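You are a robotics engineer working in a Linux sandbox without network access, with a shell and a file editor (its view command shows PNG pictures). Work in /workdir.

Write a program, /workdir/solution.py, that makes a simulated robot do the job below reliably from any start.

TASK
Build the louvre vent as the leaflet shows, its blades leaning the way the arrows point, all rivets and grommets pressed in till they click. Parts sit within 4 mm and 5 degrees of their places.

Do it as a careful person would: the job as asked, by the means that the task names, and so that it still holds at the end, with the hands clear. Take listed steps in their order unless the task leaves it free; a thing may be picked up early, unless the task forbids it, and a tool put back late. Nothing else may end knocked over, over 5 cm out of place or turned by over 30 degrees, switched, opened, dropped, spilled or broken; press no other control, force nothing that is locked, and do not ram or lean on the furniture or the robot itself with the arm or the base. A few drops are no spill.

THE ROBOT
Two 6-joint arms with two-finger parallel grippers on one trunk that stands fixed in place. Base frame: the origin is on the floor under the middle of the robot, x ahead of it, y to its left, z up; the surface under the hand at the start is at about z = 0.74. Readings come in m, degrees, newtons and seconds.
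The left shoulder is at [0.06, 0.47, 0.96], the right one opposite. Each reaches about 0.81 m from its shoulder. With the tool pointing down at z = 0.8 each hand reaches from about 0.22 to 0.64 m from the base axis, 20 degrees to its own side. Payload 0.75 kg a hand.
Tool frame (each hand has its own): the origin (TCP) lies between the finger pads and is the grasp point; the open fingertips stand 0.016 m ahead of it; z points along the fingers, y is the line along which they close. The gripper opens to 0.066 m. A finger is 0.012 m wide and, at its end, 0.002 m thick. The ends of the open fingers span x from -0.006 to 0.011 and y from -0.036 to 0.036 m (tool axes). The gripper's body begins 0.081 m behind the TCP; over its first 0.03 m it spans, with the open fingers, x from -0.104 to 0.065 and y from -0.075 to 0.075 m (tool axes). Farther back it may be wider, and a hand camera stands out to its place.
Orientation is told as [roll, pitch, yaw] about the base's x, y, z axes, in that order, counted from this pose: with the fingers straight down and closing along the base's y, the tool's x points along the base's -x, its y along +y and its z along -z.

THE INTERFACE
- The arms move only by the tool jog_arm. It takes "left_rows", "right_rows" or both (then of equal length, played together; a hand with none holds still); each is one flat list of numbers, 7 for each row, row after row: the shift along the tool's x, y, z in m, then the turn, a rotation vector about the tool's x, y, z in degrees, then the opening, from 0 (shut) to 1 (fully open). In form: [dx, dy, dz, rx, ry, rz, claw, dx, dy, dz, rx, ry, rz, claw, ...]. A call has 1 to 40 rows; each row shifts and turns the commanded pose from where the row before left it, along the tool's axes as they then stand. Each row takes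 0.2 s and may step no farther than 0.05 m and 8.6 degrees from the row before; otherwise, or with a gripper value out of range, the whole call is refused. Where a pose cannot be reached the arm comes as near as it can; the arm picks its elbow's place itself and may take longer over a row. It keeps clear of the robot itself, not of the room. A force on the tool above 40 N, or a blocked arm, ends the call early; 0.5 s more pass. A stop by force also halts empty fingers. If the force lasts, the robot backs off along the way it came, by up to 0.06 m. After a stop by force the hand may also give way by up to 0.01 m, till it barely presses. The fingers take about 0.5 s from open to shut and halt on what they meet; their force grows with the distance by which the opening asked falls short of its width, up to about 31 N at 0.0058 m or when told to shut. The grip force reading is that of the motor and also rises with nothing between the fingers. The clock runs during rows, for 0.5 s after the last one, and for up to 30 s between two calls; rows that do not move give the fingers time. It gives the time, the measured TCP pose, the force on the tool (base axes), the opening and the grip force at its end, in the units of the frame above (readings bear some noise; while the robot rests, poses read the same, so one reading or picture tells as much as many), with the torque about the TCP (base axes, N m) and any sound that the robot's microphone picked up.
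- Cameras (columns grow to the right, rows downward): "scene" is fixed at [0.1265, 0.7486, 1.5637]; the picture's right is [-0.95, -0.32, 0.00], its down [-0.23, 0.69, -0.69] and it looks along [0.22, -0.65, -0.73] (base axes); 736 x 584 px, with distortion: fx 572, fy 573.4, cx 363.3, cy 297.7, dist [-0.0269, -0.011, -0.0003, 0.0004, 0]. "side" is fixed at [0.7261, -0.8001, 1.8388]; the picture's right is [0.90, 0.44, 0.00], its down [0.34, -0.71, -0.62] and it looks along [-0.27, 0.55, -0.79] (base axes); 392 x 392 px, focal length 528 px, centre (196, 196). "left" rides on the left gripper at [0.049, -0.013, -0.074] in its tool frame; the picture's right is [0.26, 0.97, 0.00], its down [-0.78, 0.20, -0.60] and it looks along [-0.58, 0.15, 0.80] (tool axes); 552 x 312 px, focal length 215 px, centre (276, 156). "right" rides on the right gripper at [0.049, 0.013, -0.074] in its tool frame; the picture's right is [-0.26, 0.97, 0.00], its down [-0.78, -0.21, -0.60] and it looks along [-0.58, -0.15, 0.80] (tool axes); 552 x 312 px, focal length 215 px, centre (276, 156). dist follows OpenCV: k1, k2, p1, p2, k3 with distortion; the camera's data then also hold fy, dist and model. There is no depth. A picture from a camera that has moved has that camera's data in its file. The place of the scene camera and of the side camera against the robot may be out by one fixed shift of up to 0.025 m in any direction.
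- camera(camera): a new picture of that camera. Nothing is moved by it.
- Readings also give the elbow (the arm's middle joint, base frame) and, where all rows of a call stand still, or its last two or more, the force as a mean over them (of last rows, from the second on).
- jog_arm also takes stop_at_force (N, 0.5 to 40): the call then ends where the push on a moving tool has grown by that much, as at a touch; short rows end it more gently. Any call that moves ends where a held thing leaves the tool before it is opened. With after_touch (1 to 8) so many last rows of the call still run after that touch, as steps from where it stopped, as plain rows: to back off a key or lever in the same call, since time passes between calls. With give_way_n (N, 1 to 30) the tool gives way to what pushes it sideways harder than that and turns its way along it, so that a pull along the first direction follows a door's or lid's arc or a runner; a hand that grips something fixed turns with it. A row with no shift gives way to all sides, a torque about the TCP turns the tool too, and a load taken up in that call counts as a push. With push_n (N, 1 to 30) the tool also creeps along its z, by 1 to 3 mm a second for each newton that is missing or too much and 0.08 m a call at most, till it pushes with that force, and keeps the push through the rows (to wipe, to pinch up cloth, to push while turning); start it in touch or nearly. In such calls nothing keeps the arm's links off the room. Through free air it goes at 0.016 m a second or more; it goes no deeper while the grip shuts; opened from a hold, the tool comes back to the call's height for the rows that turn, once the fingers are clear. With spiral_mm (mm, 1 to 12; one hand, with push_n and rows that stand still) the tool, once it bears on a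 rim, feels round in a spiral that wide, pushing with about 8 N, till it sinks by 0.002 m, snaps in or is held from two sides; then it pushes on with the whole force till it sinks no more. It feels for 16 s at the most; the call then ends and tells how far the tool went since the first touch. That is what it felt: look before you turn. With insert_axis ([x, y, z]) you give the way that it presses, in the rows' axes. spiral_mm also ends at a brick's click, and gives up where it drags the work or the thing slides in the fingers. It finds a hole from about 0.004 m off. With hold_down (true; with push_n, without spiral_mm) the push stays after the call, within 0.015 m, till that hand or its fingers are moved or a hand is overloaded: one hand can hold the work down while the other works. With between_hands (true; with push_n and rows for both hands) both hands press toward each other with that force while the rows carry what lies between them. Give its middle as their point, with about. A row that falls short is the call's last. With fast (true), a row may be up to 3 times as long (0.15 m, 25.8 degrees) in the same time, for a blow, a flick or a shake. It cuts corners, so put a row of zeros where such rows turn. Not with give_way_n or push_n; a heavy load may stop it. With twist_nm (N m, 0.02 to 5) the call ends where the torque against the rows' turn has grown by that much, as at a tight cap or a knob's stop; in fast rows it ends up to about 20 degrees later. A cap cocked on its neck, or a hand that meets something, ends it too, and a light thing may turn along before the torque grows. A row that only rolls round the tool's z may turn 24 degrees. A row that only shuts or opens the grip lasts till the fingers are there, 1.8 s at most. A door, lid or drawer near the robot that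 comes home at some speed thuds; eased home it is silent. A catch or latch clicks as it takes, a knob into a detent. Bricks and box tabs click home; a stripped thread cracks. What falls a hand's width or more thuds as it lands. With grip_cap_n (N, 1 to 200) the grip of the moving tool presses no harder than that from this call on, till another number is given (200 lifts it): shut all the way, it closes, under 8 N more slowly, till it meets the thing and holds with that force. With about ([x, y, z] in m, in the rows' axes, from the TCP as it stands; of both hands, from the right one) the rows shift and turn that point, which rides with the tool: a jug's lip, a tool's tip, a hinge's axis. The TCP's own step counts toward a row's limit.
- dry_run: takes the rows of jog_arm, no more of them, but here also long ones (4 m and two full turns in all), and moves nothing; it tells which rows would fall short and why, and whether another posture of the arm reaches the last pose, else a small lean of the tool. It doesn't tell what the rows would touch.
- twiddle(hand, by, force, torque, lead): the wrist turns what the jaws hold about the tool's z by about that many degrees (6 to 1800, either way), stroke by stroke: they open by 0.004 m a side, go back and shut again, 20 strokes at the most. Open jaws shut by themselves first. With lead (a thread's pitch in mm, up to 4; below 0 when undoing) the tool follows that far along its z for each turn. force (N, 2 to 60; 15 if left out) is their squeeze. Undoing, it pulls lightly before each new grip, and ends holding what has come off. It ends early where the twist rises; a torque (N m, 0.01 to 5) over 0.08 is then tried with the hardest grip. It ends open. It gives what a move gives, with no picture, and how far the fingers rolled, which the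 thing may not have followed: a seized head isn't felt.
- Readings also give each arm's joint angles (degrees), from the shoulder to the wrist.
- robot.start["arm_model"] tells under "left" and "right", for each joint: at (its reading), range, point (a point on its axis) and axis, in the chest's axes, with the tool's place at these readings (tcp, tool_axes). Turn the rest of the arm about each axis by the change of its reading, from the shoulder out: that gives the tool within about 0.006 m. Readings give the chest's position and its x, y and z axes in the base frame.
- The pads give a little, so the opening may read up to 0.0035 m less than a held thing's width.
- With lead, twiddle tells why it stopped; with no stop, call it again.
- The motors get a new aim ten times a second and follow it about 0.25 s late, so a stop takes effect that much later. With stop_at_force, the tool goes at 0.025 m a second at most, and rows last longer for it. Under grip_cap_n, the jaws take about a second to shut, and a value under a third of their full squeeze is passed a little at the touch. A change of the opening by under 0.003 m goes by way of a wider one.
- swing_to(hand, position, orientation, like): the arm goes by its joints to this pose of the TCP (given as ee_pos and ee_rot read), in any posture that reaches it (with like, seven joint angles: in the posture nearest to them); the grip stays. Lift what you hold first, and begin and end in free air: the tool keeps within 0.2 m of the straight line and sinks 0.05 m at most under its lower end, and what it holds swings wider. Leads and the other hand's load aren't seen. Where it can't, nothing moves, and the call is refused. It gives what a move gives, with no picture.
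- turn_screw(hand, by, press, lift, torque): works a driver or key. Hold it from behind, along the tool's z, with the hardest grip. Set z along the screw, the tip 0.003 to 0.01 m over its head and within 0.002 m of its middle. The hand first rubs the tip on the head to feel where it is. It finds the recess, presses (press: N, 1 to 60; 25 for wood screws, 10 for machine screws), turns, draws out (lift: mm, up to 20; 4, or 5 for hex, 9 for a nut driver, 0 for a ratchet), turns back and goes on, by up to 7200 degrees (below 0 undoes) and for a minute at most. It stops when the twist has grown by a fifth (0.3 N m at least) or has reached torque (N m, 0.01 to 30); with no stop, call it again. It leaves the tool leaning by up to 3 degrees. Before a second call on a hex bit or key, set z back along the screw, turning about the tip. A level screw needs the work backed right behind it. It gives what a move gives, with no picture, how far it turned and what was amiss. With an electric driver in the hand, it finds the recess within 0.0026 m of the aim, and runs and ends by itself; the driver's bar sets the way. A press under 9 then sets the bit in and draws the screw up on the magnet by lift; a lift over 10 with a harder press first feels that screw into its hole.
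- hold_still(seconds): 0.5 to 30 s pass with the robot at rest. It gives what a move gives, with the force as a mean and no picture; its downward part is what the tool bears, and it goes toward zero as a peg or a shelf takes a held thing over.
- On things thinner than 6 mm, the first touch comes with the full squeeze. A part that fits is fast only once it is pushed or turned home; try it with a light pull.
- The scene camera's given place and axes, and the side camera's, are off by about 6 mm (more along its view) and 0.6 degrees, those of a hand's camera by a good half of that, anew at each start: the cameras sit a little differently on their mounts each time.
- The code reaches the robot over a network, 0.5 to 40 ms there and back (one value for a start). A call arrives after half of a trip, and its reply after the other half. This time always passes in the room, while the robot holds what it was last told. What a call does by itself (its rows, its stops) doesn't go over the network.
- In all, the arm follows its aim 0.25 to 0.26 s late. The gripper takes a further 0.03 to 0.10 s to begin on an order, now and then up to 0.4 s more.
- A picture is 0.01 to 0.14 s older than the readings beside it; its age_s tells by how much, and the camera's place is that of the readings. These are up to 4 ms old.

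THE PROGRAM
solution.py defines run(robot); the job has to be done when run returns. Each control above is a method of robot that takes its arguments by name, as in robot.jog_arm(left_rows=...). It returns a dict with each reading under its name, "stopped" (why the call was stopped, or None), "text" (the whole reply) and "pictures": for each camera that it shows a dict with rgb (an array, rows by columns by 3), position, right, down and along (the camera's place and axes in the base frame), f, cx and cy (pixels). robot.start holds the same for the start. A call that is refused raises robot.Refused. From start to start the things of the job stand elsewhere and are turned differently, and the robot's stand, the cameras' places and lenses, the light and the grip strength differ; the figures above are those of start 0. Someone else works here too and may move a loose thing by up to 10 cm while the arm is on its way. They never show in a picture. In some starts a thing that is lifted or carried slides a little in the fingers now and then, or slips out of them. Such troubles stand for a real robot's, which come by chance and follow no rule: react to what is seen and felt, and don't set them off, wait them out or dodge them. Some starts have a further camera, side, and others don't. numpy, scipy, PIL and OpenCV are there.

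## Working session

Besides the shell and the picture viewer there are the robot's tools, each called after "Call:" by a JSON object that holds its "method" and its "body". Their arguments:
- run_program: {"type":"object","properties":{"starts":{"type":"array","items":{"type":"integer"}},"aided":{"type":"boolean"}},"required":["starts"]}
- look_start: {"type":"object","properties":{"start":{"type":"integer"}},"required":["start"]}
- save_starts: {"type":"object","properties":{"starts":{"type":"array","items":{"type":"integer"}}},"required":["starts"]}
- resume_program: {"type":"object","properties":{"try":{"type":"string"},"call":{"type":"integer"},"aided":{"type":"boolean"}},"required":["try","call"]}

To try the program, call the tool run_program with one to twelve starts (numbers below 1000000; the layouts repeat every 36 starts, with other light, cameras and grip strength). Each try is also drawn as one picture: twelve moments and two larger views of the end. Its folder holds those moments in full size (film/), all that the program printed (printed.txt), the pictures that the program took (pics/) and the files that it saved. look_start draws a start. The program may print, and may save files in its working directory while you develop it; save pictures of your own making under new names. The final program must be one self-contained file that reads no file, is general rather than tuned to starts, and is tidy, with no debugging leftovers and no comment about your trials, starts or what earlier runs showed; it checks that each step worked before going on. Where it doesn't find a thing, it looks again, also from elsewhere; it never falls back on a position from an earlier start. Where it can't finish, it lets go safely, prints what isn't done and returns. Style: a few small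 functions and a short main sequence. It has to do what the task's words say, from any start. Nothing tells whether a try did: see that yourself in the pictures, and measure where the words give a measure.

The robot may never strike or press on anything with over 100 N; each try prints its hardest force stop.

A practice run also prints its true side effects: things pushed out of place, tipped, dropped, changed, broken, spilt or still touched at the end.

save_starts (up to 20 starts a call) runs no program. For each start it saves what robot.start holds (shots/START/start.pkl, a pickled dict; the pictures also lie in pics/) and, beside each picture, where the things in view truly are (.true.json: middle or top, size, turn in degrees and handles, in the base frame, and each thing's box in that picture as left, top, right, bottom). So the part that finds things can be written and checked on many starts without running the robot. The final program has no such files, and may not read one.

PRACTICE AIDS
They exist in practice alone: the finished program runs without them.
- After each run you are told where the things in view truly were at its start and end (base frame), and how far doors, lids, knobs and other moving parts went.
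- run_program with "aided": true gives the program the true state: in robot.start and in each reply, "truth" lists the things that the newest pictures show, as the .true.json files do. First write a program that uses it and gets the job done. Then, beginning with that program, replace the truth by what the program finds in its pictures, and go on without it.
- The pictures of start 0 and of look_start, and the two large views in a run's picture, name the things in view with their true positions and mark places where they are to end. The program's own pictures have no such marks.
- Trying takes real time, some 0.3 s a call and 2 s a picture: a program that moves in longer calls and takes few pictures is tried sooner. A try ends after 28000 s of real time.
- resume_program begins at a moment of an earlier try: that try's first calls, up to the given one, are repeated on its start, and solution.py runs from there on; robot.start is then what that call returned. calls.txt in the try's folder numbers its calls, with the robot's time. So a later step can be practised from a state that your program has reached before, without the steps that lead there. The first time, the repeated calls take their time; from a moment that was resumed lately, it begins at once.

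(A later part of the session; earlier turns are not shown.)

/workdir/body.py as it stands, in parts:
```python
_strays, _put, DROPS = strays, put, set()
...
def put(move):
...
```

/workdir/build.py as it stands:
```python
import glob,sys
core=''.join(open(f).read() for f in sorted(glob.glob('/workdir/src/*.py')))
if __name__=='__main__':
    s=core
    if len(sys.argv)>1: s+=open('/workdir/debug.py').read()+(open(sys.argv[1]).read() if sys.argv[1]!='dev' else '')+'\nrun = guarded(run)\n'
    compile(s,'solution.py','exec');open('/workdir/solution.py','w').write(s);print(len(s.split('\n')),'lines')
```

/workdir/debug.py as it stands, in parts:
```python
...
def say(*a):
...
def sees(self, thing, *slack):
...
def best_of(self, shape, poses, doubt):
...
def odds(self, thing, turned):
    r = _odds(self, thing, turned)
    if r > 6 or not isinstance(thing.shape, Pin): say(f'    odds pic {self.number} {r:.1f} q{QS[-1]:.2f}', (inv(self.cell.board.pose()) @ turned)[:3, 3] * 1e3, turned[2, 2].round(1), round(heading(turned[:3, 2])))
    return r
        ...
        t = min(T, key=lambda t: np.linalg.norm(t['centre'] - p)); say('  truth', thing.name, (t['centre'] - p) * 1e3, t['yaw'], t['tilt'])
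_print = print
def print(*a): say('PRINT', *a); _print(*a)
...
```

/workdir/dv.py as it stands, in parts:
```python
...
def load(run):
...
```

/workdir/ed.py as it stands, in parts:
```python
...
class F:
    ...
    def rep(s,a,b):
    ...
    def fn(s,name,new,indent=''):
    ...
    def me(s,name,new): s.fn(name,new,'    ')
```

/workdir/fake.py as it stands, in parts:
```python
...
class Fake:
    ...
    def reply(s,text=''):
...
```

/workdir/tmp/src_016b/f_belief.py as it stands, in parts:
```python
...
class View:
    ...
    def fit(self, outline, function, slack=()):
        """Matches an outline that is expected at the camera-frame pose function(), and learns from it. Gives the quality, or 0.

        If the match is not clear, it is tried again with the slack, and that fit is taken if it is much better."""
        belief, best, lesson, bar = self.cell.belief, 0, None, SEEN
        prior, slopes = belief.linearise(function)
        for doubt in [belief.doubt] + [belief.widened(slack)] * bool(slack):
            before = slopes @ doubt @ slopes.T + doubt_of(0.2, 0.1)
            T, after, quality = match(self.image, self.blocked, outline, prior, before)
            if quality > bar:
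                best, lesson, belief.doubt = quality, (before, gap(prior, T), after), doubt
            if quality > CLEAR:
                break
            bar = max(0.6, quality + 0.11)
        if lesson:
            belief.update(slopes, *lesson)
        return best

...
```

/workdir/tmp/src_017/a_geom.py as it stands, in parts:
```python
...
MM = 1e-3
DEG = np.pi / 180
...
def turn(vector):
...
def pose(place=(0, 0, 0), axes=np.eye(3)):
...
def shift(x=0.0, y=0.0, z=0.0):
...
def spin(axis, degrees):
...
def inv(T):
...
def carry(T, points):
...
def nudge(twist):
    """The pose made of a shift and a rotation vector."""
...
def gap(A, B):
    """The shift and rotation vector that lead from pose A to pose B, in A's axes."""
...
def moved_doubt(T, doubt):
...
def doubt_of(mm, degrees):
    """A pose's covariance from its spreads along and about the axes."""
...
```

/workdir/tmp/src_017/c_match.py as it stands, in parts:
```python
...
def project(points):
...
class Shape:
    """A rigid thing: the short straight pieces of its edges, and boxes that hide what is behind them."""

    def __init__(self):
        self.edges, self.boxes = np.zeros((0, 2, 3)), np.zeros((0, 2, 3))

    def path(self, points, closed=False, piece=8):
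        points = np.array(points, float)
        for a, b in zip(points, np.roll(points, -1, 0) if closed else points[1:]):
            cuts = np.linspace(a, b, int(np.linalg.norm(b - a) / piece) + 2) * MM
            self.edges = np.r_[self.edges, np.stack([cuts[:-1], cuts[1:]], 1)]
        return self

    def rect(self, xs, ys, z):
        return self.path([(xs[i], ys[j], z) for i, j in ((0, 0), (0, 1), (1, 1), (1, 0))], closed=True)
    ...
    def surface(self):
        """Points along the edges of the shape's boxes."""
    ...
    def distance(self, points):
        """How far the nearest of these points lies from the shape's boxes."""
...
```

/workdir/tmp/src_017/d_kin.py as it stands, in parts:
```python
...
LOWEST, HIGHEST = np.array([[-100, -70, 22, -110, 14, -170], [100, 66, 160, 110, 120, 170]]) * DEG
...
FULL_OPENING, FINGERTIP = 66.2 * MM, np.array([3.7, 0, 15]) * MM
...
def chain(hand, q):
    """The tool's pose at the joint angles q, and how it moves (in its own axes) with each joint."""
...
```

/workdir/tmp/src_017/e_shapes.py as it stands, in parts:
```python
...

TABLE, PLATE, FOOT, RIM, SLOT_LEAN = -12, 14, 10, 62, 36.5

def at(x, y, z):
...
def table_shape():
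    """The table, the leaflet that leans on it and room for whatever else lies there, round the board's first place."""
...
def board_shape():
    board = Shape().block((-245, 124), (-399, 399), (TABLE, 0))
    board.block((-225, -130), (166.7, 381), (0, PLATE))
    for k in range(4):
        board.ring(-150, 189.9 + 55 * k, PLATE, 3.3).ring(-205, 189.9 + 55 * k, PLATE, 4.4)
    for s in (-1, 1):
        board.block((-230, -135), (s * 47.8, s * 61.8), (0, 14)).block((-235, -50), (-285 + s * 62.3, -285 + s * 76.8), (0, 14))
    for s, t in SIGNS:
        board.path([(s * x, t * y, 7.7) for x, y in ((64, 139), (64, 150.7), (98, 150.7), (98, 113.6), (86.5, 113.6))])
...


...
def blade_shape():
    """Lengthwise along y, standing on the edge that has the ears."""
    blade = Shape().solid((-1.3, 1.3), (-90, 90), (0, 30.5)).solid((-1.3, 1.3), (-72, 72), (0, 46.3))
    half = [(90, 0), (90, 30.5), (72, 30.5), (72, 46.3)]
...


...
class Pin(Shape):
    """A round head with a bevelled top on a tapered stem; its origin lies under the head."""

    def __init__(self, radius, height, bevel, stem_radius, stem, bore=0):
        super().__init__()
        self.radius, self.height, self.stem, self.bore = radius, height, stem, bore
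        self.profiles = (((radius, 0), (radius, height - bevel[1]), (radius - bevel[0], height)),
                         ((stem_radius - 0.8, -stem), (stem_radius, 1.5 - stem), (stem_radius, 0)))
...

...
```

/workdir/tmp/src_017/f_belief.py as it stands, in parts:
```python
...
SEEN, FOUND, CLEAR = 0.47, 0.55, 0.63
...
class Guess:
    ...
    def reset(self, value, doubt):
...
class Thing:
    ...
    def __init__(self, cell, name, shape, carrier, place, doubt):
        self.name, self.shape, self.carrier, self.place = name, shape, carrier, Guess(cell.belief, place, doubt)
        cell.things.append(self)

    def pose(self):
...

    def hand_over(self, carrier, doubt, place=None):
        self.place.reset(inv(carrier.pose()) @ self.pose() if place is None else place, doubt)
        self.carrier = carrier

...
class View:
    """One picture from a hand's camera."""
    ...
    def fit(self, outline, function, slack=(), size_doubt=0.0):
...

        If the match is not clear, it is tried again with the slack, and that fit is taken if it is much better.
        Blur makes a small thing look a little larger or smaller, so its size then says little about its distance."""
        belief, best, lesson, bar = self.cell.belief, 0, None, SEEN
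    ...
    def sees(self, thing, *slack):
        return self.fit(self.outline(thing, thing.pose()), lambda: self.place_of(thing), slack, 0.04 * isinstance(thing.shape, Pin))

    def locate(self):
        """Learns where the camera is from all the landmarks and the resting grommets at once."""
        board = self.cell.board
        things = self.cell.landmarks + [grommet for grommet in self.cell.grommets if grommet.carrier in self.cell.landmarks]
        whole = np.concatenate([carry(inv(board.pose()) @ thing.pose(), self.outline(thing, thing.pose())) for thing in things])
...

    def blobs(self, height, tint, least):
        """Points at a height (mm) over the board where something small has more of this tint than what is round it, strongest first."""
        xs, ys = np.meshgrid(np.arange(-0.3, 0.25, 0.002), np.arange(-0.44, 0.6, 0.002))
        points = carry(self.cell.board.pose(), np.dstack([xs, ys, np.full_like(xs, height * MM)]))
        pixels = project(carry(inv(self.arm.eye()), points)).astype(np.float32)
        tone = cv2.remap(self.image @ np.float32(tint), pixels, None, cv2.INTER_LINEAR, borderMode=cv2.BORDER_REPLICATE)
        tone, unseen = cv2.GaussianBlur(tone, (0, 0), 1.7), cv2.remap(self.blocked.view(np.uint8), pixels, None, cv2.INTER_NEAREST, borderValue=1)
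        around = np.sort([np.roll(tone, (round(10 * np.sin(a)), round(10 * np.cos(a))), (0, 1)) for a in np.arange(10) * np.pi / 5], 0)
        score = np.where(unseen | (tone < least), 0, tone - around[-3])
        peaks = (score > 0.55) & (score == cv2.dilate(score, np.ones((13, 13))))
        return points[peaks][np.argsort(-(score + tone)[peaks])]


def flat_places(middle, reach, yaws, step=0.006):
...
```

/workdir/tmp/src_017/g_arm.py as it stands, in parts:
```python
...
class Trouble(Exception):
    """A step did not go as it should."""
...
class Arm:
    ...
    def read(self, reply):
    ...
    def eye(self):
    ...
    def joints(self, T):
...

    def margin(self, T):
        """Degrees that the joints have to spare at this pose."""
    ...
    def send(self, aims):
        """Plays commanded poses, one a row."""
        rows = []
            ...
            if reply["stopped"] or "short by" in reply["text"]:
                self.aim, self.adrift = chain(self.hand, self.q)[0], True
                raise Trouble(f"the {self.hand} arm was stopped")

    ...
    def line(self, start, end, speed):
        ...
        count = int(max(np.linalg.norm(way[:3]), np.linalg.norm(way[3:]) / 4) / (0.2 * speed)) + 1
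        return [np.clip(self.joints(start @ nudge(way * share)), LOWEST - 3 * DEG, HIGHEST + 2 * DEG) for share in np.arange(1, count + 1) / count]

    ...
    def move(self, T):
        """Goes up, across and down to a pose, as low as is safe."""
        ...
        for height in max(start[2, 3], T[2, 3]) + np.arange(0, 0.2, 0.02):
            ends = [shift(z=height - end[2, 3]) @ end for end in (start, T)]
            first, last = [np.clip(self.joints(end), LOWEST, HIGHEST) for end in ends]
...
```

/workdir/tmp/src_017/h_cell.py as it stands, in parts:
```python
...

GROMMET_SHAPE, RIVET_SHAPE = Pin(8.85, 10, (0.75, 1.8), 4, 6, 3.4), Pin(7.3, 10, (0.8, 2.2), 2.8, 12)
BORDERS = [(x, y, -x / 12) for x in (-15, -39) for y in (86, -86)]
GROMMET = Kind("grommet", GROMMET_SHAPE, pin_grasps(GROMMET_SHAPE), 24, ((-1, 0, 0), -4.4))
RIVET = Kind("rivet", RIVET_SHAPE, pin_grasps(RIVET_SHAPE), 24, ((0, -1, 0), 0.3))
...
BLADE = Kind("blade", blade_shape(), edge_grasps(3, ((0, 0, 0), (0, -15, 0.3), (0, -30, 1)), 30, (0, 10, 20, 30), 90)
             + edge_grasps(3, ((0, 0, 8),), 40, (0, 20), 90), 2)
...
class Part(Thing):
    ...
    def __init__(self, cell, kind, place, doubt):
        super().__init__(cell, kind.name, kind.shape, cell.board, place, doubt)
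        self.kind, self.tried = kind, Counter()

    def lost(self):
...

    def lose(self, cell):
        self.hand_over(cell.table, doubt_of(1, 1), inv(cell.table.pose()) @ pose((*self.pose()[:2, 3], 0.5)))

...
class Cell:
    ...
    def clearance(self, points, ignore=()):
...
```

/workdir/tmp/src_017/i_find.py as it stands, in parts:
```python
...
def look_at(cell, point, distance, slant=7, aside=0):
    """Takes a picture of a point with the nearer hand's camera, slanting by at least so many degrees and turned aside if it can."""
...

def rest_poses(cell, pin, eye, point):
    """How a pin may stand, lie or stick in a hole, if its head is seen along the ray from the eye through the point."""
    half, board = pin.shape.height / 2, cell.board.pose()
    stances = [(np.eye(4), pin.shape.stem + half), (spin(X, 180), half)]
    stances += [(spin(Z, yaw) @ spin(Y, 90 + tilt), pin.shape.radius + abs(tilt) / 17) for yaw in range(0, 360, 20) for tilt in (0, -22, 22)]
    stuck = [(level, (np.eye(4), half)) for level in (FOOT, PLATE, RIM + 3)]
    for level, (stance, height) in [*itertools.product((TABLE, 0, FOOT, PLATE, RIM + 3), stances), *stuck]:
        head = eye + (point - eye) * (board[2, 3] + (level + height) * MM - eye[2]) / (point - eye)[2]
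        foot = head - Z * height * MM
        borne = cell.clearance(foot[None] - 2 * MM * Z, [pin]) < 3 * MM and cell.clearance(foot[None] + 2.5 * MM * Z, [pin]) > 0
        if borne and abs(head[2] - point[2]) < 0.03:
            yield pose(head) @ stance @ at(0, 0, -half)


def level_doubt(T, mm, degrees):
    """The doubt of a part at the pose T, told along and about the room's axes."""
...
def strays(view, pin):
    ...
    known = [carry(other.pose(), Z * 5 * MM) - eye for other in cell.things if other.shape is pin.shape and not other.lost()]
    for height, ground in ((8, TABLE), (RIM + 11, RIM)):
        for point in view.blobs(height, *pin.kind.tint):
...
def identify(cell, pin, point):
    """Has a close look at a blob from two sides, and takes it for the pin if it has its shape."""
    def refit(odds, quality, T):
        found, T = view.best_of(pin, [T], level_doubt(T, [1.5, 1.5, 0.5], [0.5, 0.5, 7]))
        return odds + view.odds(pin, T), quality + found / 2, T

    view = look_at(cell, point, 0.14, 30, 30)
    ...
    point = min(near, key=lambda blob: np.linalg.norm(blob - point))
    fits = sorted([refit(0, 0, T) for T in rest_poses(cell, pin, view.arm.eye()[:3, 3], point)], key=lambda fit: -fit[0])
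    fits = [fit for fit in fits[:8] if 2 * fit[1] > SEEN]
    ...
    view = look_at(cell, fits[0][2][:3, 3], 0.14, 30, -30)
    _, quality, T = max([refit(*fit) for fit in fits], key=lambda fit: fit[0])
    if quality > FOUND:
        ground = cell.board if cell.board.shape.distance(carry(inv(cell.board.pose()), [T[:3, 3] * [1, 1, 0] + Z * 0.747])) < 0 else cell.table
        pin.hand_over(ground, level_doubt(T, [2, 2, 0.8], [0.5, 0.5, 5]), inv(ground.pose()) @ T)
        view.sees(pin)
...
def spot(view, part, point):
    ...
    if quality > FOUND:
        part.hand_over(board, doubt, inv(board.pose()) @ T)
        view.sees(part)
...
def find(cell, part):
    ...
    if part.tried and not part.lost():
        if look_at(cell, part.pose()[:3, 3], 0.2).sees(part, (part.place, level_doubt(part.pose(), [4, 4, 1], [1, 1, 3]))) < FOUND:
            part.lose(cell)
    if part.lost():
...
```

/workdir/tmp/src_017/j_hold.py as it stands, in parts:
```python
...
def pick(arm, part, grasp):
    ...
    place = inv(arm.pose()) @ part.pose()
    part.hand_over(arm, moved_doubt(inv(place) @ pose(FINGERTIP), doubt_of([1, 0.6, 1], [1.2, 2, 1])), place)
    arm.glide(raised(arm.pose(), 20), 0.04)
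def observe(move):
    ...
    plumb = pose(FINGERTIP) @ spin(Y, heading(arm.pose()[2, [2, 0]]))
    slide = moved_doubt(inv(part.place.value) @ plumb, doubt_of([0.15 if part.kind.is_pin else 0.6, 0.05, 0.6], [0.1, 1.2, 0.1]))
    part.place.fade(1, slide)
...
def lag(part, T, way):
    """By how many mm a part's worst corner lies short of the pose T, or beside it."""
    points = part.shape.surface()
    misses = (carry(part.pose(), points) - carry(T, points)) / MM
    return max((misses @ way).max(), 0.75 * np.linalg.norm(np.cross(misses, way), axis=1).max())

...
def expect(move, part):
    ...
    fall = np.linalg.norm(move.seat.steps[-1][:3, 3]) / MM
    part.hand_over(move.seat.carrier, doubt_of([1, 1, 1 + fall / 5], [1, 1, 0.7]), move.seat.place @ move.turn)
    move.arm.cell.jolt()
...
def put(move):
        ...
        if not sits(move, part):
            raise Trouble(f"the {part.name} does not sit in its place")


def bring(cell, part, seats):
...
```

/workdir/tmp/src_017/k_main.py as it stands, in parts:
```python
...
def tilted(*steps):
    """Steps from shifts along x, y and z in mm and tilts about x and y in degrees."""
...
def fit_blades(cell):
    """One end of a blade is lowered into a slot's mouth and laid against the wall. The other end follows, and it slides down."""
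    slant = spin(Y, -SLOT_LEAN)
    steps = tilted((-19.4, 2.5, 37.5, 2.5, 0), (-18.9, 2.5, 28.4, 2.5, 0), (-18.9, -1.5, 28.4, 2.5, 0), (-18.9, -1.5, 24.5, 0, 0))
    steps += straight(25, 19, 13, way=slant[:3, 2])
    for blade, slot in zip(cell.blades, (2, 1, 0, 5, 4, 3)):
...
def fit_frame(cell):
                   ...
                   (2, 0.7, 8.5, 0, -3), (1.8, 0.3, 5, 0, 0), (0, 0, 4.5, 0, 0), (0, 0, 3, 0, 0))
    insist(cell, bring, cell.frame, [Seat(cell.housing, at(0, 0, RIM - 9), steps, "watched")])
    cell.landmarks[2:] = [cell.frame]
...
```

```bash
cd /workdir; cat > tmp/e18.py <<'E'
import sys;sys.path.insert(0,'/workdir')
from ed import F
with F('c') as f:
    f.rep('''and boxes that hide what is behind them."""

    def __init__(self):
        self.edges, self.boxes = np.zeros((0, 2, 3)), np.zeros((0, 2, 3))''','''and boxes that hide what is behind them.

    Blur makes a small thing look a little larger or smaller, so its size tells its distance only within size_doubt."""

    def __init__(self, size_doubt=0.0):
        self.edges, self.boxes, self.size_doubt = np.zeros((0, 2, 3)), np.zeros((0, 2, 3)), size_doubt''')
with F('e') as f:
    f.rep('(166.7, 381)','(166.7, 378)')
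    f.rep('blade = Shape().solid','blade = Shape(size_doubt=0.02).solid')
    f.rep('''        super().__init__()
        self.radius, self.height, self.stem, self.bore = radius, height, stem, bore
''','''        super().__init__(size_doubt=0.04)
        self.radius, self.height, self.stem, self.bore = radius, height, stem, bore
        self.tipped = np.arctan2(stem, radius - stem_radius + 0.8)
''')
with F('f') as f:
    f.rep('''that fit is taken if it is much better.
        Blur makes a small thing look a little larger or smaller, so its size then says little about its distance."""''','''that fit is taken if it is much better."""''')
    f.rep('0.04 * isinstance(thing.shape, Pin))','thing.shape.size_doubt)')
    f.rep('''the resting grommets at once."""
        board = self.cell.board
        things = self.cell.landmarks + [grommet for grommet in self.cell.grommets if grommet.carrier in self.cell.landmarks]''',
    '''the pins that sit in them at once."""
        board = self.cell.board
        things = self.cell.landmarks + [pin for pin in self.cell.grommets + self.cell.rivets if pin.seated]''')
    f.me('blobs','''
    def blobs(self, height, tint, least):
        """Points at a height (mm) over the board where something small has more of this tint than what is round it, bluest first."""
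        xs, ys = np.meshgrid(np.arange(0.16, 0.8, 0.002), np.arange(-0.6, 0.66, 0.002))
        points = np.dstack([xs, ys, np.full_like(xs, self.cell.board.pose()[2, 3] + height * MM)])
        pixels = project(carry(inv(self.arm.eye()), points)).astype(np.float32)
        flat = cv2.GaussianBlur(cv2.remap(self.image, pixels, None, cv2.INTER_LINEAR, borderMode=cv2.BORDER_REPLICATE), (0, 0), 1.7)
        tone, unseen = flat @ np.float32(tint), cv2.remap(self.blocked.view(np.uint8), pixels, None, cv2.INTER_NEAREST, borderValue=1)
        around = np.sort([np.roll(tone, (round(10 * np.sin(a)), round(10 * np.cos(a))), (0, 1)) for a in np.arange(10) * np.pi / 5], 0)
        score = np.pad(np.where(unseen | (tone < least), 0, tone - around[-3])[10:-10, 10:-10], 10)
        peaks = (score > 0.52) & (score == cv2.dilate(score, np.ones((13, 13))))
        return points[peaks][np.argsort(flat[peaks][:, 1])]
''')
    f.rep('''        self.name, self.shape, self.carrier, self.place = name, shape, carrier, Guess(cell.belief, place, doubt)
''','''        self.name, self.shape, self.carrier, self.place = name, shape, carrier, Guess(cell.belief, place, doubt)
        self.seated = True
''')
    f.rep('''    def hand_over(self, carrier, doubt, place=None):
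        self.place.reset(inv(carrier.pose()) @ self.pose() if place is None else place, doubt)
        self.carrier = carrier''','''    def hand_over(self, carrier, place, doubt, seated=False):
        self.place.reset(place, doubt)
        self.carrier, self.seated = carrier, seated''')
with F('g') as f:
    f.rep('''    def margin(self, T):''','''    def bent(self, T, elbow):
        """The joints for a pose, drawn in till the elbow reads so many degrees. A nearly straight elbow may flip over."""
        q = self.joints(T)
        return q + max(0, elbow * DEG - q[2]) * np.array([0, -0.5, 1, 0, -0.5, 0])

    def margin(self, T):''')
    f.rep('''        """Plays commanded poses, one a row."""''','''        """Plays commanded poses, one a row. An arm that is adrift already does what it can of them."""''')
    f.rep('''                self.aim, self.adrift = chain(self.hand, self.q)[0], True
                raise Trouble(f"the {self.hand} arm was stopped")''','''                tolerable, self.aim, self.adrift = self.adrift and not reply["stopped"], chain(self.hand, self.q)[0], True
                if tolerable:
                    return
                raise Trouble(f"the {self.hand} arm was stopped")''')
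    f.rep('np.clip(self.joints(start @ nudge(way * share)), LOWEST','np.clip(self.bent(start @ nudge(way * share), 20), LOWEST')
    f.rep('ends = [shift(z=height - end[2, 3]) @ end for end in (start, T)]','ends = [self.pose(self.bent(shift(z=height - end[2, 3]) @ end, 34)) for end in (start, T)]')
    f.me('look','''
    def look(self, thing=None):
        """Takes a picture and finds the camera's place by the fixed things. Tells how well a thing is seen."""
        self.view = View(self)
        self.view.locate()
        for landmark in self.cell.landmarks[2:]:
            landmark is thing or self.view.sees(landmark)
        if thing is self.cell.board and self.view.located:
            return self.view.located
        return thing and self.view.sees(thing, (self.flex, doubt_of(3, 0.5)), (thing.place, doubt_of(1.5, 0.5)))
''')
with F('h') as f:
    f.rep("((-1, 0, 0), -4.4)","((-0.8, -0.6, 0), -3.75)")
    f.rep("self.hand_over(cell.table, doubt_of(1, 1), inv(cell.table.pose()) @ pose((*self.pose()[:2, 3], 0.5)))","self.hand_over(cell.table, inv(cell.table.pose()) @ pose((*self.pose()[:2, 3], 0.5)), doubt_of(1, 1))")
    f.rep('''        self.kind, self.tried = kind, Counter()
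''','''        self.kind, self.tried, self.seated = kind, Counter(), not self.lost()
''')
with F('f') as f:
    f.rep('''        self.seated = True
''','')
    f.rep('''    def hand_over(self, carrier, place, doubt, seated=False):
        self.place.reset(place, doubt)
        self.carrier, self.seated = carrier, seated

''','')
with F('h') as f:
    f.rep('''    def lose(self, cell):''','''    def hand_over(self, carrier, place, doubt):
        self.place.reset(place, doubt)
        self.carrier, self.seated = carrier, False

    def lose(self, cell):''')
with F('i') as f:
    f.fn('rest_poses','''
def rest_poses(cell, pin, eye, point):
    """How a pin may stick in a hole, stand, lie or lean on its stem, if its head is seen along the ray from the eye through the point."""
    shape, board, half = pin.shape, cell.board.pose(), pin.shape.height / 2
    sideways = [spin(Z, yaw) for yaw in range(0, 360, 20)]
    stances = ((half, [np.eye(4)]), (shape.stem + half, [np.eye(4)]), (half, [spin(X, 180)]), (shape.radius, [T @ spin(Y, 90) for T in sideways]),
               (shape.radius * np.sin(shape.tipped) + half * np.cos(shape.tipped), [T @ spin(Y, shape.tipped / DEG) for T in sideways]))
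    for (height, turns), level in itertools.product(stances, (TABLE, 0, FOOT, 12, PLATE, RIM + 3)):
        head = eye + (point - eye) * (board[2, 3] + (level + height) * MM - eye[2]) / (point - eye)[2]
        under, over = [cell.clearance(head[None] + Z * (up - height) * MM) for up in (-1.2, 1.2)]
        holed = turns is not stances[0][1] or level in (FOOT, PLATE, RIM + 3)
        if holed and under < 0 < over and abs(head[2] - point[2]) < 0.03:
            yield from (pose(head) @ T @ at(0, 0, -half) for T in turns)
''')
    f.rep('''    def refit(odds, quality, T):
        found, T = view.best_of(pin, [T], level_doubt(T, [1.5, 1.5, 0.5], [0.5, 0.5, 7]))
        return odds + view.odds(pin, T), quality + found / 2, T
''','''    def refit(odds, quality, start, leeway):
        found, T = view.best_of(pin, [start], level_doubt(start, [1.5, 1.5, 0.5], [0.5, 0.5, 7]))
        return odds + view.odds(pin, T) - (np.linalg.norm((T - start)[:3, 3]) / leeway) ** 2 / 2, quality + found / 2, T
''')
    f.rep("refit(0, 0, T) for","refit(0, 0, T, 5 * MM) for")
    f.rep("refit(*fit) for","refit(*fit, 1.6 * MM) for")
    f.rep("pin.hand_over(ground, level_doubt(T, [2, 2, 0.8], [0.5, 0.5, 5]), inv(ground.pose()) @ T)","pin.hand_over(ground, inv(ground.pose()) @ T, level_doubt(T, [2, 2, 0.8], [0.5, 0.5, 5]))")
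    f.rep("part.hand_over(board, doubt, inv(board.pose()) @ T)","part.hand_over(board, inv(board.pose()) @ T, doubt)")
    f.rep('''        if look_at(cell, part.pose()[:3, 3], 0.2).sees(part, (part.place, level_doubt(part.pose(), [4, 4, 1], [1, 1, 3]))) < FOUND:
''','''        slack = part.place, level_doubt(part.pose(), [4, 4, 1], [1, 1, 3])
        if part.kind.is_pin or look_at(cell, part.pose()[:3, 3], 0.2).sees(part, slack) < FOUND:
''')
with F('j') as f:
    f.rep("part.hand_over(arm, moved_doubt(inv(place) @ pose(FINGERTIP), doubt_of([1, 0.6, 1], [1.2, 2, 1])), place)","part.hand_over(arm, place, moved_doubt(inv(place) @ pose(FINGERTIP), doubt_of([1, 0.6, 1], [1.2, 2, 1])))")
    f.rep("doubt_of([0.15 if part.kind.is_pin else 0.6, 0.05, 0.6]","doubt_of([0.2, 0.05, 0.6]")
    f.rep("part.hand_over(move.seat.carrier, doubt_of([1, 1, 1 + fall / 5], [1, 1, 0.7]), move.seat.place @ move.turn)","part.hand_over(move.seat.carrier, move.seat.place @ move.turn, doubt_of([1, 1, 1 + fall / 5], [1, 1, 0.7]))")
    f.rep('''    """By how many mm a part's worst corner lies short of the pose T, or beside it."""
    points = part.shape.surface()
    misses = (carry(part.pose(), points) - carry(T, points)) / MM
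''','''    """By how many mm a part's worst corner lies short of the pose T, or beside it. A blade has play along its length."""
    points = part.shape.surface()
    misses = (carry(inv(T) @ part.pose(), points) - points) / MM * [1, 0.55 if part.kind is BLADE else 1, 1] @ T[:3, :3].T
''')
    f.rep('''            raise Trouble(f"the {part.name} does not sit in its place")
''','''            raise Trouble(f"the {part.name} does not sit in its place")
    part.seated = manner != "rough"
''')
with F('k') as f:
    f.rep('''    """One end of a blade is lowered into a slot's mouth and laid against the wall. The other end follows, and it slides down."""
    slant = spin(Y, -SLOT_LEAN)
    steps = tilted((-19.4, 2.5, 37.5, 2.5, 0), (-18.9, 2.5, 28.4, 2.5, 0), (-18.9, -1.5, 28.4, 2.5, 0), (-18.9, -1.5, 24.5, 0, 0))
''','''    """A blade's right end is led into its slot and laid against the wall. The left end follows, and then both slide down."""
    def ends_at(right, left, y):
        (x, z), (aside, up) = np.add(right, left) / 2, np.subtract(left, right) / 172 / DEG
        return at(x, y, z) @ spin(X, up) @ spin(Z, -aside)

    slant, high, over, mouth, inside = spin(Y, -SLOT_LEAN), (-19.4, 42), (-19.4, 33.5), (-19.2, 25), (-15.4, 20.5)
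    steps = [ends_at(*step) for step in ((over, high, 3), (mouth, over, 3), (inside, over, 3), (inside, over, -1.5), (inside, mouth, -1.5))]
''')
E
cp -r src tmp/src_017b 2>/dev/null; python3 tmp/e18.py && python3 build.py && grep -n "look(" src/*.py debug.py | grep -v "def "; grep -n "located" src/*.py
```

```text
1605 lines
src/i_find.py:20:    arm.look()
src/j_hold.py:94:        if not arm.look(thing):
src/j_hold.py:125:    seat_seen = any([eye.look(carrier) or eye.view.located for eye in eyes])
src/j_hold.py:241:    eye.look(part.carrier)
src/j_hold.py:287:        arm.look()
src/j_hold.py:386:        arm.look(board)
src/k_main.py:16:        arm.look()
src/f_belief.py:93:        self.blocked, self.located = finger_mask(arm.mount.value, arm.opening), False
src/f_belief.py:136:        self.located = self.fit(whole, lambda: self.place_of(board), [(self.arm.flex, doubt_of(5, 1))]) > 0
src/f_belief.py:137:        return self.located
src/g_arm.py:169:        if thing is self.cell.board and self.view.located:
src/g_arm.py:170:            return self.view.located
src/j_hold.py:125:    seat_seen = any([eye.look(carrier) or eye.view.located for eye in eyes])
```

```bash
cd /workdir; cat truth.py; python3 - <<'E'
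import json,glob
for s in range(36):
    out={}
    for f in glob.glob(f'/workdir/shots/{s}/pics/*.true.json'):
        d=json.load(open(f))
        for t in (d if isinstance(d,list) else d.get('things',[])):
            if 'rivet' in t['name'] and t['tilt']>3: out[t['name']]=(t['centre'],t['tilt'],t['yaw'])
    if out: print(s,list(out.values()))
E
```

```text
import json,glob,pickle,numpy as np
def things(s):
    out=[]
    for f in glob.glob(f'/workdir/shots/{s}/pics/*.true.json'):
        for t in json.load(open(f))['things']:
            if not any(o['name']==t['name'] and o['centre']==t['centre'] for o in out): out.append(t)
    return out
if __name__=='__main__':
  for s in range(36):
    T=things(s)
    d=pickle.load(open(f'shots/{s}/start.pkl','rb'))
    names=sorted(set(t['name'] for t in T))
    print('START',s,list(d['pictures']),d['left_ee_pos'],d['right_ee_pos'],d['chest position'], np.round(d['pictures']['scene']['position'],2))
    for n in names:
        L=[t for t in T if t['name']==n]
        if n=='louvre blade': L=sorted(L,key=lambda t:t['centre'][0]); L=[L[0],L[-1]]
        print('  ',n[:12],' '.join(f"{t['centre'][0]:.3f},{t['centre'][1]:.3f},{t['centre'][2]:.3f}/{t['yaw']:.0f}"+(f"t{t['tilt']}" if t['tilt'] else '') for t in L))
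3 [([0.413, 0.358, 0.759], 90, 88.0)]
11 [([0.336, 0.424, 0.747], 90, -172.0)]
13 [([0.354, 0.434, 0.747], 90, 2.0)]
26 [([0.497, 0.407, 0.751], 180, -120.0)]
30 [([0.313, 0.416, 0.747], 90, 18.0)]
34 [([0.302, 0.343, 0.747], 90, 180.0)]
```

```bash
cd /workdir; grep -e "^seek ->" -e "^next_move.*rivet" runs/016_start106/log.txt | cut -c1-220 | tail -22; grep -e "^seek ->" runs/014_start34/log.txt | cut -c1-250; cat t31.py; grep -n "odds pic" runs/016_start106/log.txt | tail -12
```

```text
seek -> [call 17 t54] [[10.0, 296.0, -0.0, 1.0, -3]]
seek -> [call 60 t244] [[-223.0, 470.0, -5.0, -0.0, 149], [-206.0, 134.0, 12.0, 1.0, 0], [-109.0, 435.0, 0.0, 1.0, 0], [171.0, -5.0, -1.0, -0.4, -25]]
next_move -> [call 60 t244] rivet left cost 10.5 lean 40>50 from [-222.6  470.4   -5.4] to [-150.   354.9   14. ] final True
next_move -> [call 60 t244] rivet left cost 10.5 lean 40>50 from [-222.6  470.4   -5.4] to [-150.   354.9   14. ] final True
next_move -> [call 84 t307] rivet left cost 0.3 lean 10>10 from [-206.3  134.    12.1] to [-150.   299.9   14. ] final True
next_move -> [call 84 t307] rivet left cost 0.3 lean 10>10 from [-206.3  134.    12.1] to [-150.   299.9   14. ] final True
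next_move -> [call 107 t342] rivet left cost 0.3 lean 10>10 from [-108.6  435.     0.4] to [-150.   189.9   14. ] final True
next_move -> [call 107 t342] rivet left cost 0.3 lean 10>10 from [-108.6  435.     0.4] to [-150.   189.9   14. ] final True
next_move -> [call 133 t379] rivet NO PLAN
seek -> [call 171 t447] [[-150.0, 355.0, 14.0, 1.0, 15], [-150.0, 300.0, 14.0, 1.0, 15], [-150.0, 189.0, 14.0, 1.0, -30], [228.0, -6.0, -1.0, -0.4, -25]]
next_move -> [call 171 t447] rivet NO PLAN
next_move -> [call 779 t1472] rivet NO PLAN
next_move -> [call 784 t1500] rivet NO PLAN
next_move -> [call 786 t1513] rivet NO PLAN
next_move -> [call 788 t1525] rivet NO PLAN
next_move -> [call 790 t1538] rivet NO PLAN
seek -> [call 17 t51] [[11.0, 296.0, 0.0, 1.0, -3]]
seek -> [call 73 t274] [[-223.0, 471.0, -5.0, -0.0, 61], [-206.0, 134.0, 12.0, 1.0, 0], [-108.0, 435.0, 1.0, 1.0, 0], [166.0, -9.0, -5.0, 0.0, 44]]
seek -> [call 175 t444] [[-150.0, 189.0, 14.0, 1.0, 15], [-151.0, 300.0, 14.0, 1.0, 15], [-150.0, 354.0, 14.0, 1.0, -15], [218.0, -12.0, -4.0, -0.0, -128]]
src=open('offl.py').read();exec(src[:src.index('OUT=[]')])
cell=setup(34);H=cell.table.pose()
cell.board.place.value=shift(WORKING_DISTANCE-cell.board.pose()[0,3])
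rv=cell.rivets[3]
for yaw in (140,155,170):
  for tilt,z in ((90,-4.7),(112,-1.4)):
    rv.carrier=cell.table;rv.place.value=at(171,-5,z)@spin(Z,yaw)@spin(Y,tilt)
    m=next_move(cell,rv,free(cell,rv,holes(cell))[:1])
    if m.arm:
        T=rv.pose()@m.grasp.pose;P=carry(raised(T,3),hand_points((m.grasp.width+GAPE)*MM))
        print(yaw,tilt,round(m.cost,1),m.arm.hand,m.seat.place[:3,3]*1e3,'lean',np.arccos(-T[2,2])/DEG,m.grasp.cost,m.arm.margin(T),{t.name:round(t.shape.distance(carry(inv(t.pose()),P))*1e3,1) for t in (cell.table,cell.housing,cell.board)})
    else: print(yaw,tilt,'none')
192:    odds pic 25 6.6 q0.55 [169.5  -1.7  -5.2] 0.4 -125
193:    odds pic 25 6.3 q0.52 [168.6  -0.5  -4.6] -0.0 -102
194:    odds pic 25 6.5 q0.51 [168.1  -1.4  -5.2] 0.4 -105
195:    odds pic 25 6.5 q0.50 [167.2  -0.5  -4.6] 0.0 -77
196:    odds pic 25 7.3 q0.50 [163.   -1.4  -4.6] 0.0 -36
197:    odds pic 25 6.5 q0.48 [163.   -4.   -5.2] 0.4 -20
199:    odds pic 26 8.9 q0.56 [172.   -5.3  -1.3] -0.4 156
200:    odds pic 26 6.5 q0.48 [172.3  -6.2  -1.2] -0.4 146
201:    odds pic 26 10.4 q0.56 [170.8  -2.2  -1.7] -1.0 45
202:    odds pic 26 7.8 q0.51 [165.   -5.1  -1.2] -0.4 37
203:    odds pic 26 8.8 q0.54 [172.5  -4.2  -4.5] -0.0 157
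204:    odds pic 26 8.6 q0.55 [165.6  -4.8  -1.1] -0.4 25
```

```bash
cd /workdir; cat > tmp/e18b.py <<'E'
import sys;sys.path.insert(0,'/workdir')
from ed import F
with F('e') as f:
    f.rep('''        self.tipped = np.arctan2(stem, radius - stem_radius + 0.8)
''','')
    f.rep('''its origin lies under the head."""

    def __init__(self, radius, height, bevel, stem_radius, stem, bore=0):''','''its origin lies under the head. It can come to rest at the tilts."""

    def __init__(self, radius, height, bevel, stem_radius, stem, tilts, bore=0):''')
    f.rep("self.radius, self.height, self.stem, self.bore = radius, height, stem, bore","self.radius, self.height, self.stem, self.tilts, self.bore = radius, height, stem, tilts, bore")
with F('h') as f:
    f.rep("GROMMET_SHAPE, RIVET_SHAPE = Pin(8.85, 10, (0.75, 1.8), 4, 6, 3.4), Pin(7.3, 10, (0.8, 2.2), 2.8, 12)",
          "GROMMET_SHAPE = Pin(8.85, 10, (0.75, 1.8), 4, 6, (0, 47, 90, 180), bore=3.4)\nRIVET_SHAPE = Pin(7.3, 10, (0.8, 2.2), 2.8, 12, (0, 66, 90, 112, 180))")
with F('i') as f:
    f.fn('rest_poses','''
def rest_poses(cell, pin, eye, point):
    """How a pin may stick in a hole or rest on something, if its head is seen along the ray from the eye through the point."""
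    shape, half = pin.shape, pin.shape.height / 2
    stances = [(level, 0, half) for level in (FOOT, PLATE, FRAME_TOP)]
    for level, tilt in itertools.product((TABLE, 0, FOOT, 12, PLATE, FRAME_TOP), shape.tilts):
        sine, cosine = np.sin(tilt * DEG), np.cos(tilt * DEG)
        stances.append((level, tilt, max(shape.radius * sine + half * abs(cosine), (shape.stem + half) * cosine)))
    for level, tilt, height in stances:
        head = eye + (point - eye) * (cell.board.pose()[2, 3] + (level + height) * MM - eye[2]) / (point - eye)[2]
        under, over = [cell.clearance(head[None] + Z * (up - height) * MM) for up in (-1.2, 1.2)]
        if under < 0 < over and abs(head[2] - point[2]) < 0.03:
            for yaw in range(0, 360, 20 if tilt % 180 else 360):
                yield pose(head) @ spin(Z, yaw) @ spin(Y, tilt) @ at(0, 0, -half)
''')
    f.rep("((8, TABLE), (RIM + 11, RIM))","((8, TABLE), (FRAME_TOP + 8, RIM))")
with F('e') as f:
    f.rep("TABLE, PLATE, FOOT, RIM, SLOT_LEAN = -12, 14, 10, 62, 36.5","TABLE, PLATE, FOOT, RIM, FRAME_TOP, SLOT_LEAN = -12, 14, 10, 62, 65, 36.5")
with F('k') as f:
    f.rep("at(0, 0, RIM - 9)","at(0, 0, FRAME_TOP - 12)")
E
python3 tmp/e18b.py; python3 build.py; cat offl.py | head -40; python3 - <<'E'
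import build
exec(build.core)
t=table_shape()
for x in (160,165,170,175,180):
    print(x,[round(t.distance(np.array([[x,-5,z]])*MM)/MM,1) for z in (-13.2,-10.8)])
E
```

```text
1606 lines
# offline planner check with true places
exec(open('dv.py').read())
from truth import things
class R: pass
def setup(s):
    r=R();r.start=pickle.load(open(f'shots/{s}/start.pkl','rb'));cell=Cell(r);T=things(s)
    cb=sorted([t for t in T if 'comb' in t['name']],key=lambda t:-t['centre'][0])[0]
    B=pose([*cb["centre"][:2],.752],turn(Z*cb["yaw"]*DEG))@at(155,0,0);cell.table.place.value=B
    f=[t for t in T if 'frame' in t['name']][0];cell.frame.place.value=inv(B)@pose([*f['centre'][:2],.752])@spin(Z,f['yaw']+90)
    for rv,t in zip(cell.rivets,[t for t in T if 'rivet' in t['name']]):
        P=pose(t['centre'])@spin(Z,t['yaw'])@(spin(Y,90) if 60<t['tilt']<120 else spin(X,180) if t['tilt']>120 else np.eye(4))@at(0,0,1)
        rv.place.value=inv(B)@P
    return cell
OUT=[]
def pick(arm,part,grasp): arm.held_=part;arm.g=grasp.pose
def put(move):
    arm,seat,turn=move.arm,move.seat,move.turn
    part=arm.held_;T0=part.pose()@arm.g;part.carrier=seat.carrier;part.place.value=seat.place@turn;T1=seat.pose(seat.early)@turn@arm.g
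    ln=lambda T:np.arccos(-T[2,2])/DEG
    OUT.append(f'{part.name[0]}{arm.hand[0].upper()}{ln(T0):.0f}>{ln(T1):.0f}m{min(arm.margin(T0),arm.margin(T1)):.0f}')
for s in map(int,sys.argv[1:]):
    cell=setup(s);OUT.clear();t0=time.time()
    def stow(cell):
        for rv in cell.rivets:
            if rv.place.value[2,3]<-.1: rv.place.value=free(cell,rv,holes(cell))[0].place;continue
            bring(cell,rv,free(cell,rv,holes(cell)))
        cell.board.place.value=shift(WORKING_DISTANCE-cell.board.pose()[0,3])
    for step in (stow,fit_grommets, fit_screen, fit_combs, fit_blades, fit_frame, fit_rivets):
        try: step(cell)
        except Trouble as e: OUT.append(f'!!{e}!!')
        OUT.append('|')
    print(s,' '.join(OUT),f'{time.time()-t0:.0f}s',flush=True)
160 [np.float64(-1.2), np.float64(1.2)]
165 [np.float64(-1.2), np.float64(1.2)]
170 [np.float64(-1.2), np.float64(0.0)]
175 [np.float64(-1.2), np.float64(-1.2)]
180 [np.float64(-1.2), np.float64(-1.2)]
```

```bash
cd /workdir; export OMP_NUM_THREADS=1 OPENBLAS_NUM_THREADS=1; cat > tmp/e18c.py <<'E'
import sys;sys.path.insert(0,'/workdir')
from ed import F
with F('i') as f:
    f.rep('''        under, over = [cell.clearance(head[None] + Z * (up - height) * MM) for up in (-1.2, 1.2)]
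        if under < 0 < over and abs(head[2] - point[2]) < 0.03:
''','''        under, over = [head[None] + Z * (up - height) * MM for up in (-1.2, 1.2)]
        if abs(head[2] - point[2]) < 0.03 and cell.clearance(under) < 0 < cell.clearance(over, [cell.table]):
''')
E
python3 tmp/e18c.py; python3 build.py; (time python3 fake.py 0 34 6) 2>&1 | tail -12; grep -n "steps\[1\]\|^def advance" -A3 debug.py | head -20
```

```text
1606 lines
0 sim 1210 calls 647 pics 274 nearest hands 27@521 cpu 19 l28/45/-96 l28/59/-88 r28/59/88 l28/44/-96 l28/44/-96 l28/44/-96 l28/43/-96 l28/44/-96 l28/45/-96 r28/44/86
34 sim 1263 calls 677 pics 269 nearest hands 36@506 cpu 67 l28/50/-87 l28/59/-88 l28/59/-88 l28/59/-98 l28/45/-96 l28/43/-96 l33/51/-87 l33/50/-87 l28/50/-87 r28/44/86
the rivet has slid between the fingers; that was attempt 1
6 sim 1286 calls 701 pics 275 nearest hands 28@557 cpu 19 l28/52/-87 l28/59/-88 r28/58/88 l28/45/-96 l28/45/-96 l28/44/-96 l28/52/-87 l28/43/-96 l28/43/-96 r28/44/86

real	1m45.804s
user	1m45.223s
sys	0m0.050s
84:def advance(move, step):
85:    aside = step @ inv(move.seat.steps[1])
86-    if abs(aside[2, 3]) < 1e-5 and np.abs(aside[:3, 3]).max() < 0.0022 and np.abs(aside[:3, :3] - np.eye(3)).max() < 1e-4:
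87-        say('  lined', stamp(), miss_of(move, move.seat.steps[0]), 'aside', aside[:2, 3] * 1e3, 'waist', round(heading(move.arm.pose()[:3, 3] - SHOULDERS[move.arm.hand])))
88-    MOVE[:] = move, step; return _advance(move, step)
```

```bash
cd /workdir; export OMP_NUM_THREADS=1 OPENBLAS_NUM_THREADS=1; cat > t36.py <<'E'
s=open('fake.py').read();exec(s[:s.index("if __name__")])
_th=take_hold
def take_hold(arm,thing,grasp):
    r=_th(arm,thing,grasp);e=gap(thing.pose()@grasp.pose,arm.pose())
    if np.abs(e[:3]).max()>.0015 or np.abs(e[3:]).max()>.02: print(thing.name,arm.hand,e[:3]*1e3,e[3:]/DEG,arm.q/DEG,arm.joints(thing.pose()@grasp.pose)/DEG)
    return r
_nm=next_move
def next_move(cell,part,seats,*a):
    m=_nm(cell,part,seats,*a)
    if m.arm and m.cost>15: print('plan',part.name,m.arm.hand,round(m.cost,1),m.seat in seats,m.arm.joints(m.seat.pose(m.seat.steps[-1])@m.turn@m.grasp.pose)/DEG)
    return m
_cr=cramped
def cramped(move):
    r=_cr(move)
    if r: print('cramped',gap(move.grasp.pose,inv(move.arm.held.place.value))/np.repeat([MM,DEG],3))
    return r
exec(s[s.index("if __name__"):])
E
python3 t36.py 6
```

```text
rivet left [2.22 0.62 3.93] [-0.06  0.46  0.  ] [35.49 47.23 71.49 -1.23 51.79  6.17] [35.53 46.81 71.45 -1.22 51.79  6.2 ]
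rivet left [2.93 1.61 6.41] [-0.45  0.57  0.07] [55.95 48.15 70.19 -7.81 54.94 44.04] [55.97 47.47 70.15 -7.83 54.94 44.05]
cramped [ 2.93  1.61  6.41 -0.45  0.57  0.07]
the rivet has slid between the fingers; that was attempt 1
rivet left [0.67 0.11 3.42] [ 0.03  0.4  -0.01] [26.06 43.08 79.46 -0.74 67.84 -3.58] [26.09 42.68 79.46 -0.73 67.84 -3.58]
rivet left [ 1.5  -0.96  2.06] [ 0.25  0.3  -0.04] [ 10.33  20.99 126.52  14.94  26.04 -53.72] [ 10.33  20.63 126.48  14.94  26.04 -53.72]
grommet right [3.28 0.71 2.59] [-0.18  0.28  0.15] [ 65.08  57.35  59.68  41.68  38.34 -67.58] [ 65.08  56.99  59.68  41.68  38.34 -67.58]
grommet right [ 2.6  -0.08  3.42] [-0.03  0.39  0.01] [ 67.51  51.65  65.62   4.06  43.38 -10.69] [ 67.53  51.26  65.62   4.08  43.38 -10.69]
screen right [ 2.01 -0.33  2.76] [ 0.13  0.36 -0.05] [ 21.48  32.91 102.86 -10.58  31.05  29.89] [ 21.46  32.52 102.86 -10.58  31.05  29.89]
comb right [2.13 0.77 4.78] [-0.29  0.48  0.05] [ 58.44  37.21  87.88   7.12  47.15 -36.02] [ 58.44  36.61  87.91   7.12  47.15 -36.02]
comb left [-0.36  0.33  3.37] [-0.14 -0.32 -0.  ] [ 70.19  56.24  50.31  -3.37  83.23 160.89] [ 70.2   55.89  50.31  -3.4   83.23 160.88]
blade right [0.68 0.89 2.06] [-0.31  0.11  0.05] [ 19.67  20.77 118.16  15.07  38.97 -81.87] [ 19.67  20.44 118.16  15.07  38.97 -81.87]
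blade right [0.64 0.84 1.74] [-0.28  0.11  0.05] [ 21.48  17.02 124.83  16.02  35.83 -81.33] [ 21.48  16.72 124.82  16.02  35.83 -81.33]
frame left [-0.39  1.13  2.96] [-0.34 -0.27  0.06] [ 30.59  28.87 110.23 -10.51  48.1  136.08] [ 30.59  28.43 110.23 -10.51  48.1  136.08]
rivet right [ 3.41 -0.09  2.42] [ 0.04  0.34 -0.09] [ 70.11  56.16  62.1  -16.5   23.39  22.93] [ 70.1   55.81  62.1  -16.49  23.39  22.97]
rivet left [ 1.3  -0.84  1.77] [ 0.26  0.2  -0.09] [ 36.31  18.78 128.75  39.11  25.91 -88.16] [ 36.31  18.44 128.75  39.11  25.91 -88.16]
6 sim 1286 calls 701 pics 275 nearest hands 28@557 cpu 19 l28/52/-87 l28/59/-88 r28/58/88 l28/45/-96 l28/45/-96 l28/44/-96 l28/52/-87 l28/43/-96 l28/43/-96 r28/44/86
```

```bash
cd /workdir; python3 - <<'E'
s=open('debug.py').read()
s=s.replace("_print = print","""_strays = strays
def strays(view, pin):
    r = list(_strays(view, pin)); B = inv(view.cell.board.pose())
    say(f'  strays pic {view.number}', [(carry(B, p) * 1e3).round().astype(int).tolist() for p in r][:9], 'TRUE', [(carry(B, t['centre']) * 1e3).round().astype(int).tolist() + [t['tilt']] for t in view.cell.robot.truth or [] if pin.name in t['name']])
    return r
_print = print""").replace("if r > 6 or not","if r > 11 or not")
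open('debug.py','w').write(s)
b=open('body.py').read()
b=b[b.index('def put(move)'):]
open('body.py','w').write('_put, DROPS = put, set()\n'+b)
E
python3 build.py dev; cp -r src tmp/src_018; df -h /workdir | tail -1
```

```text
1722 lines
/dev/vda        252G  3.0G   79G   4% /
```

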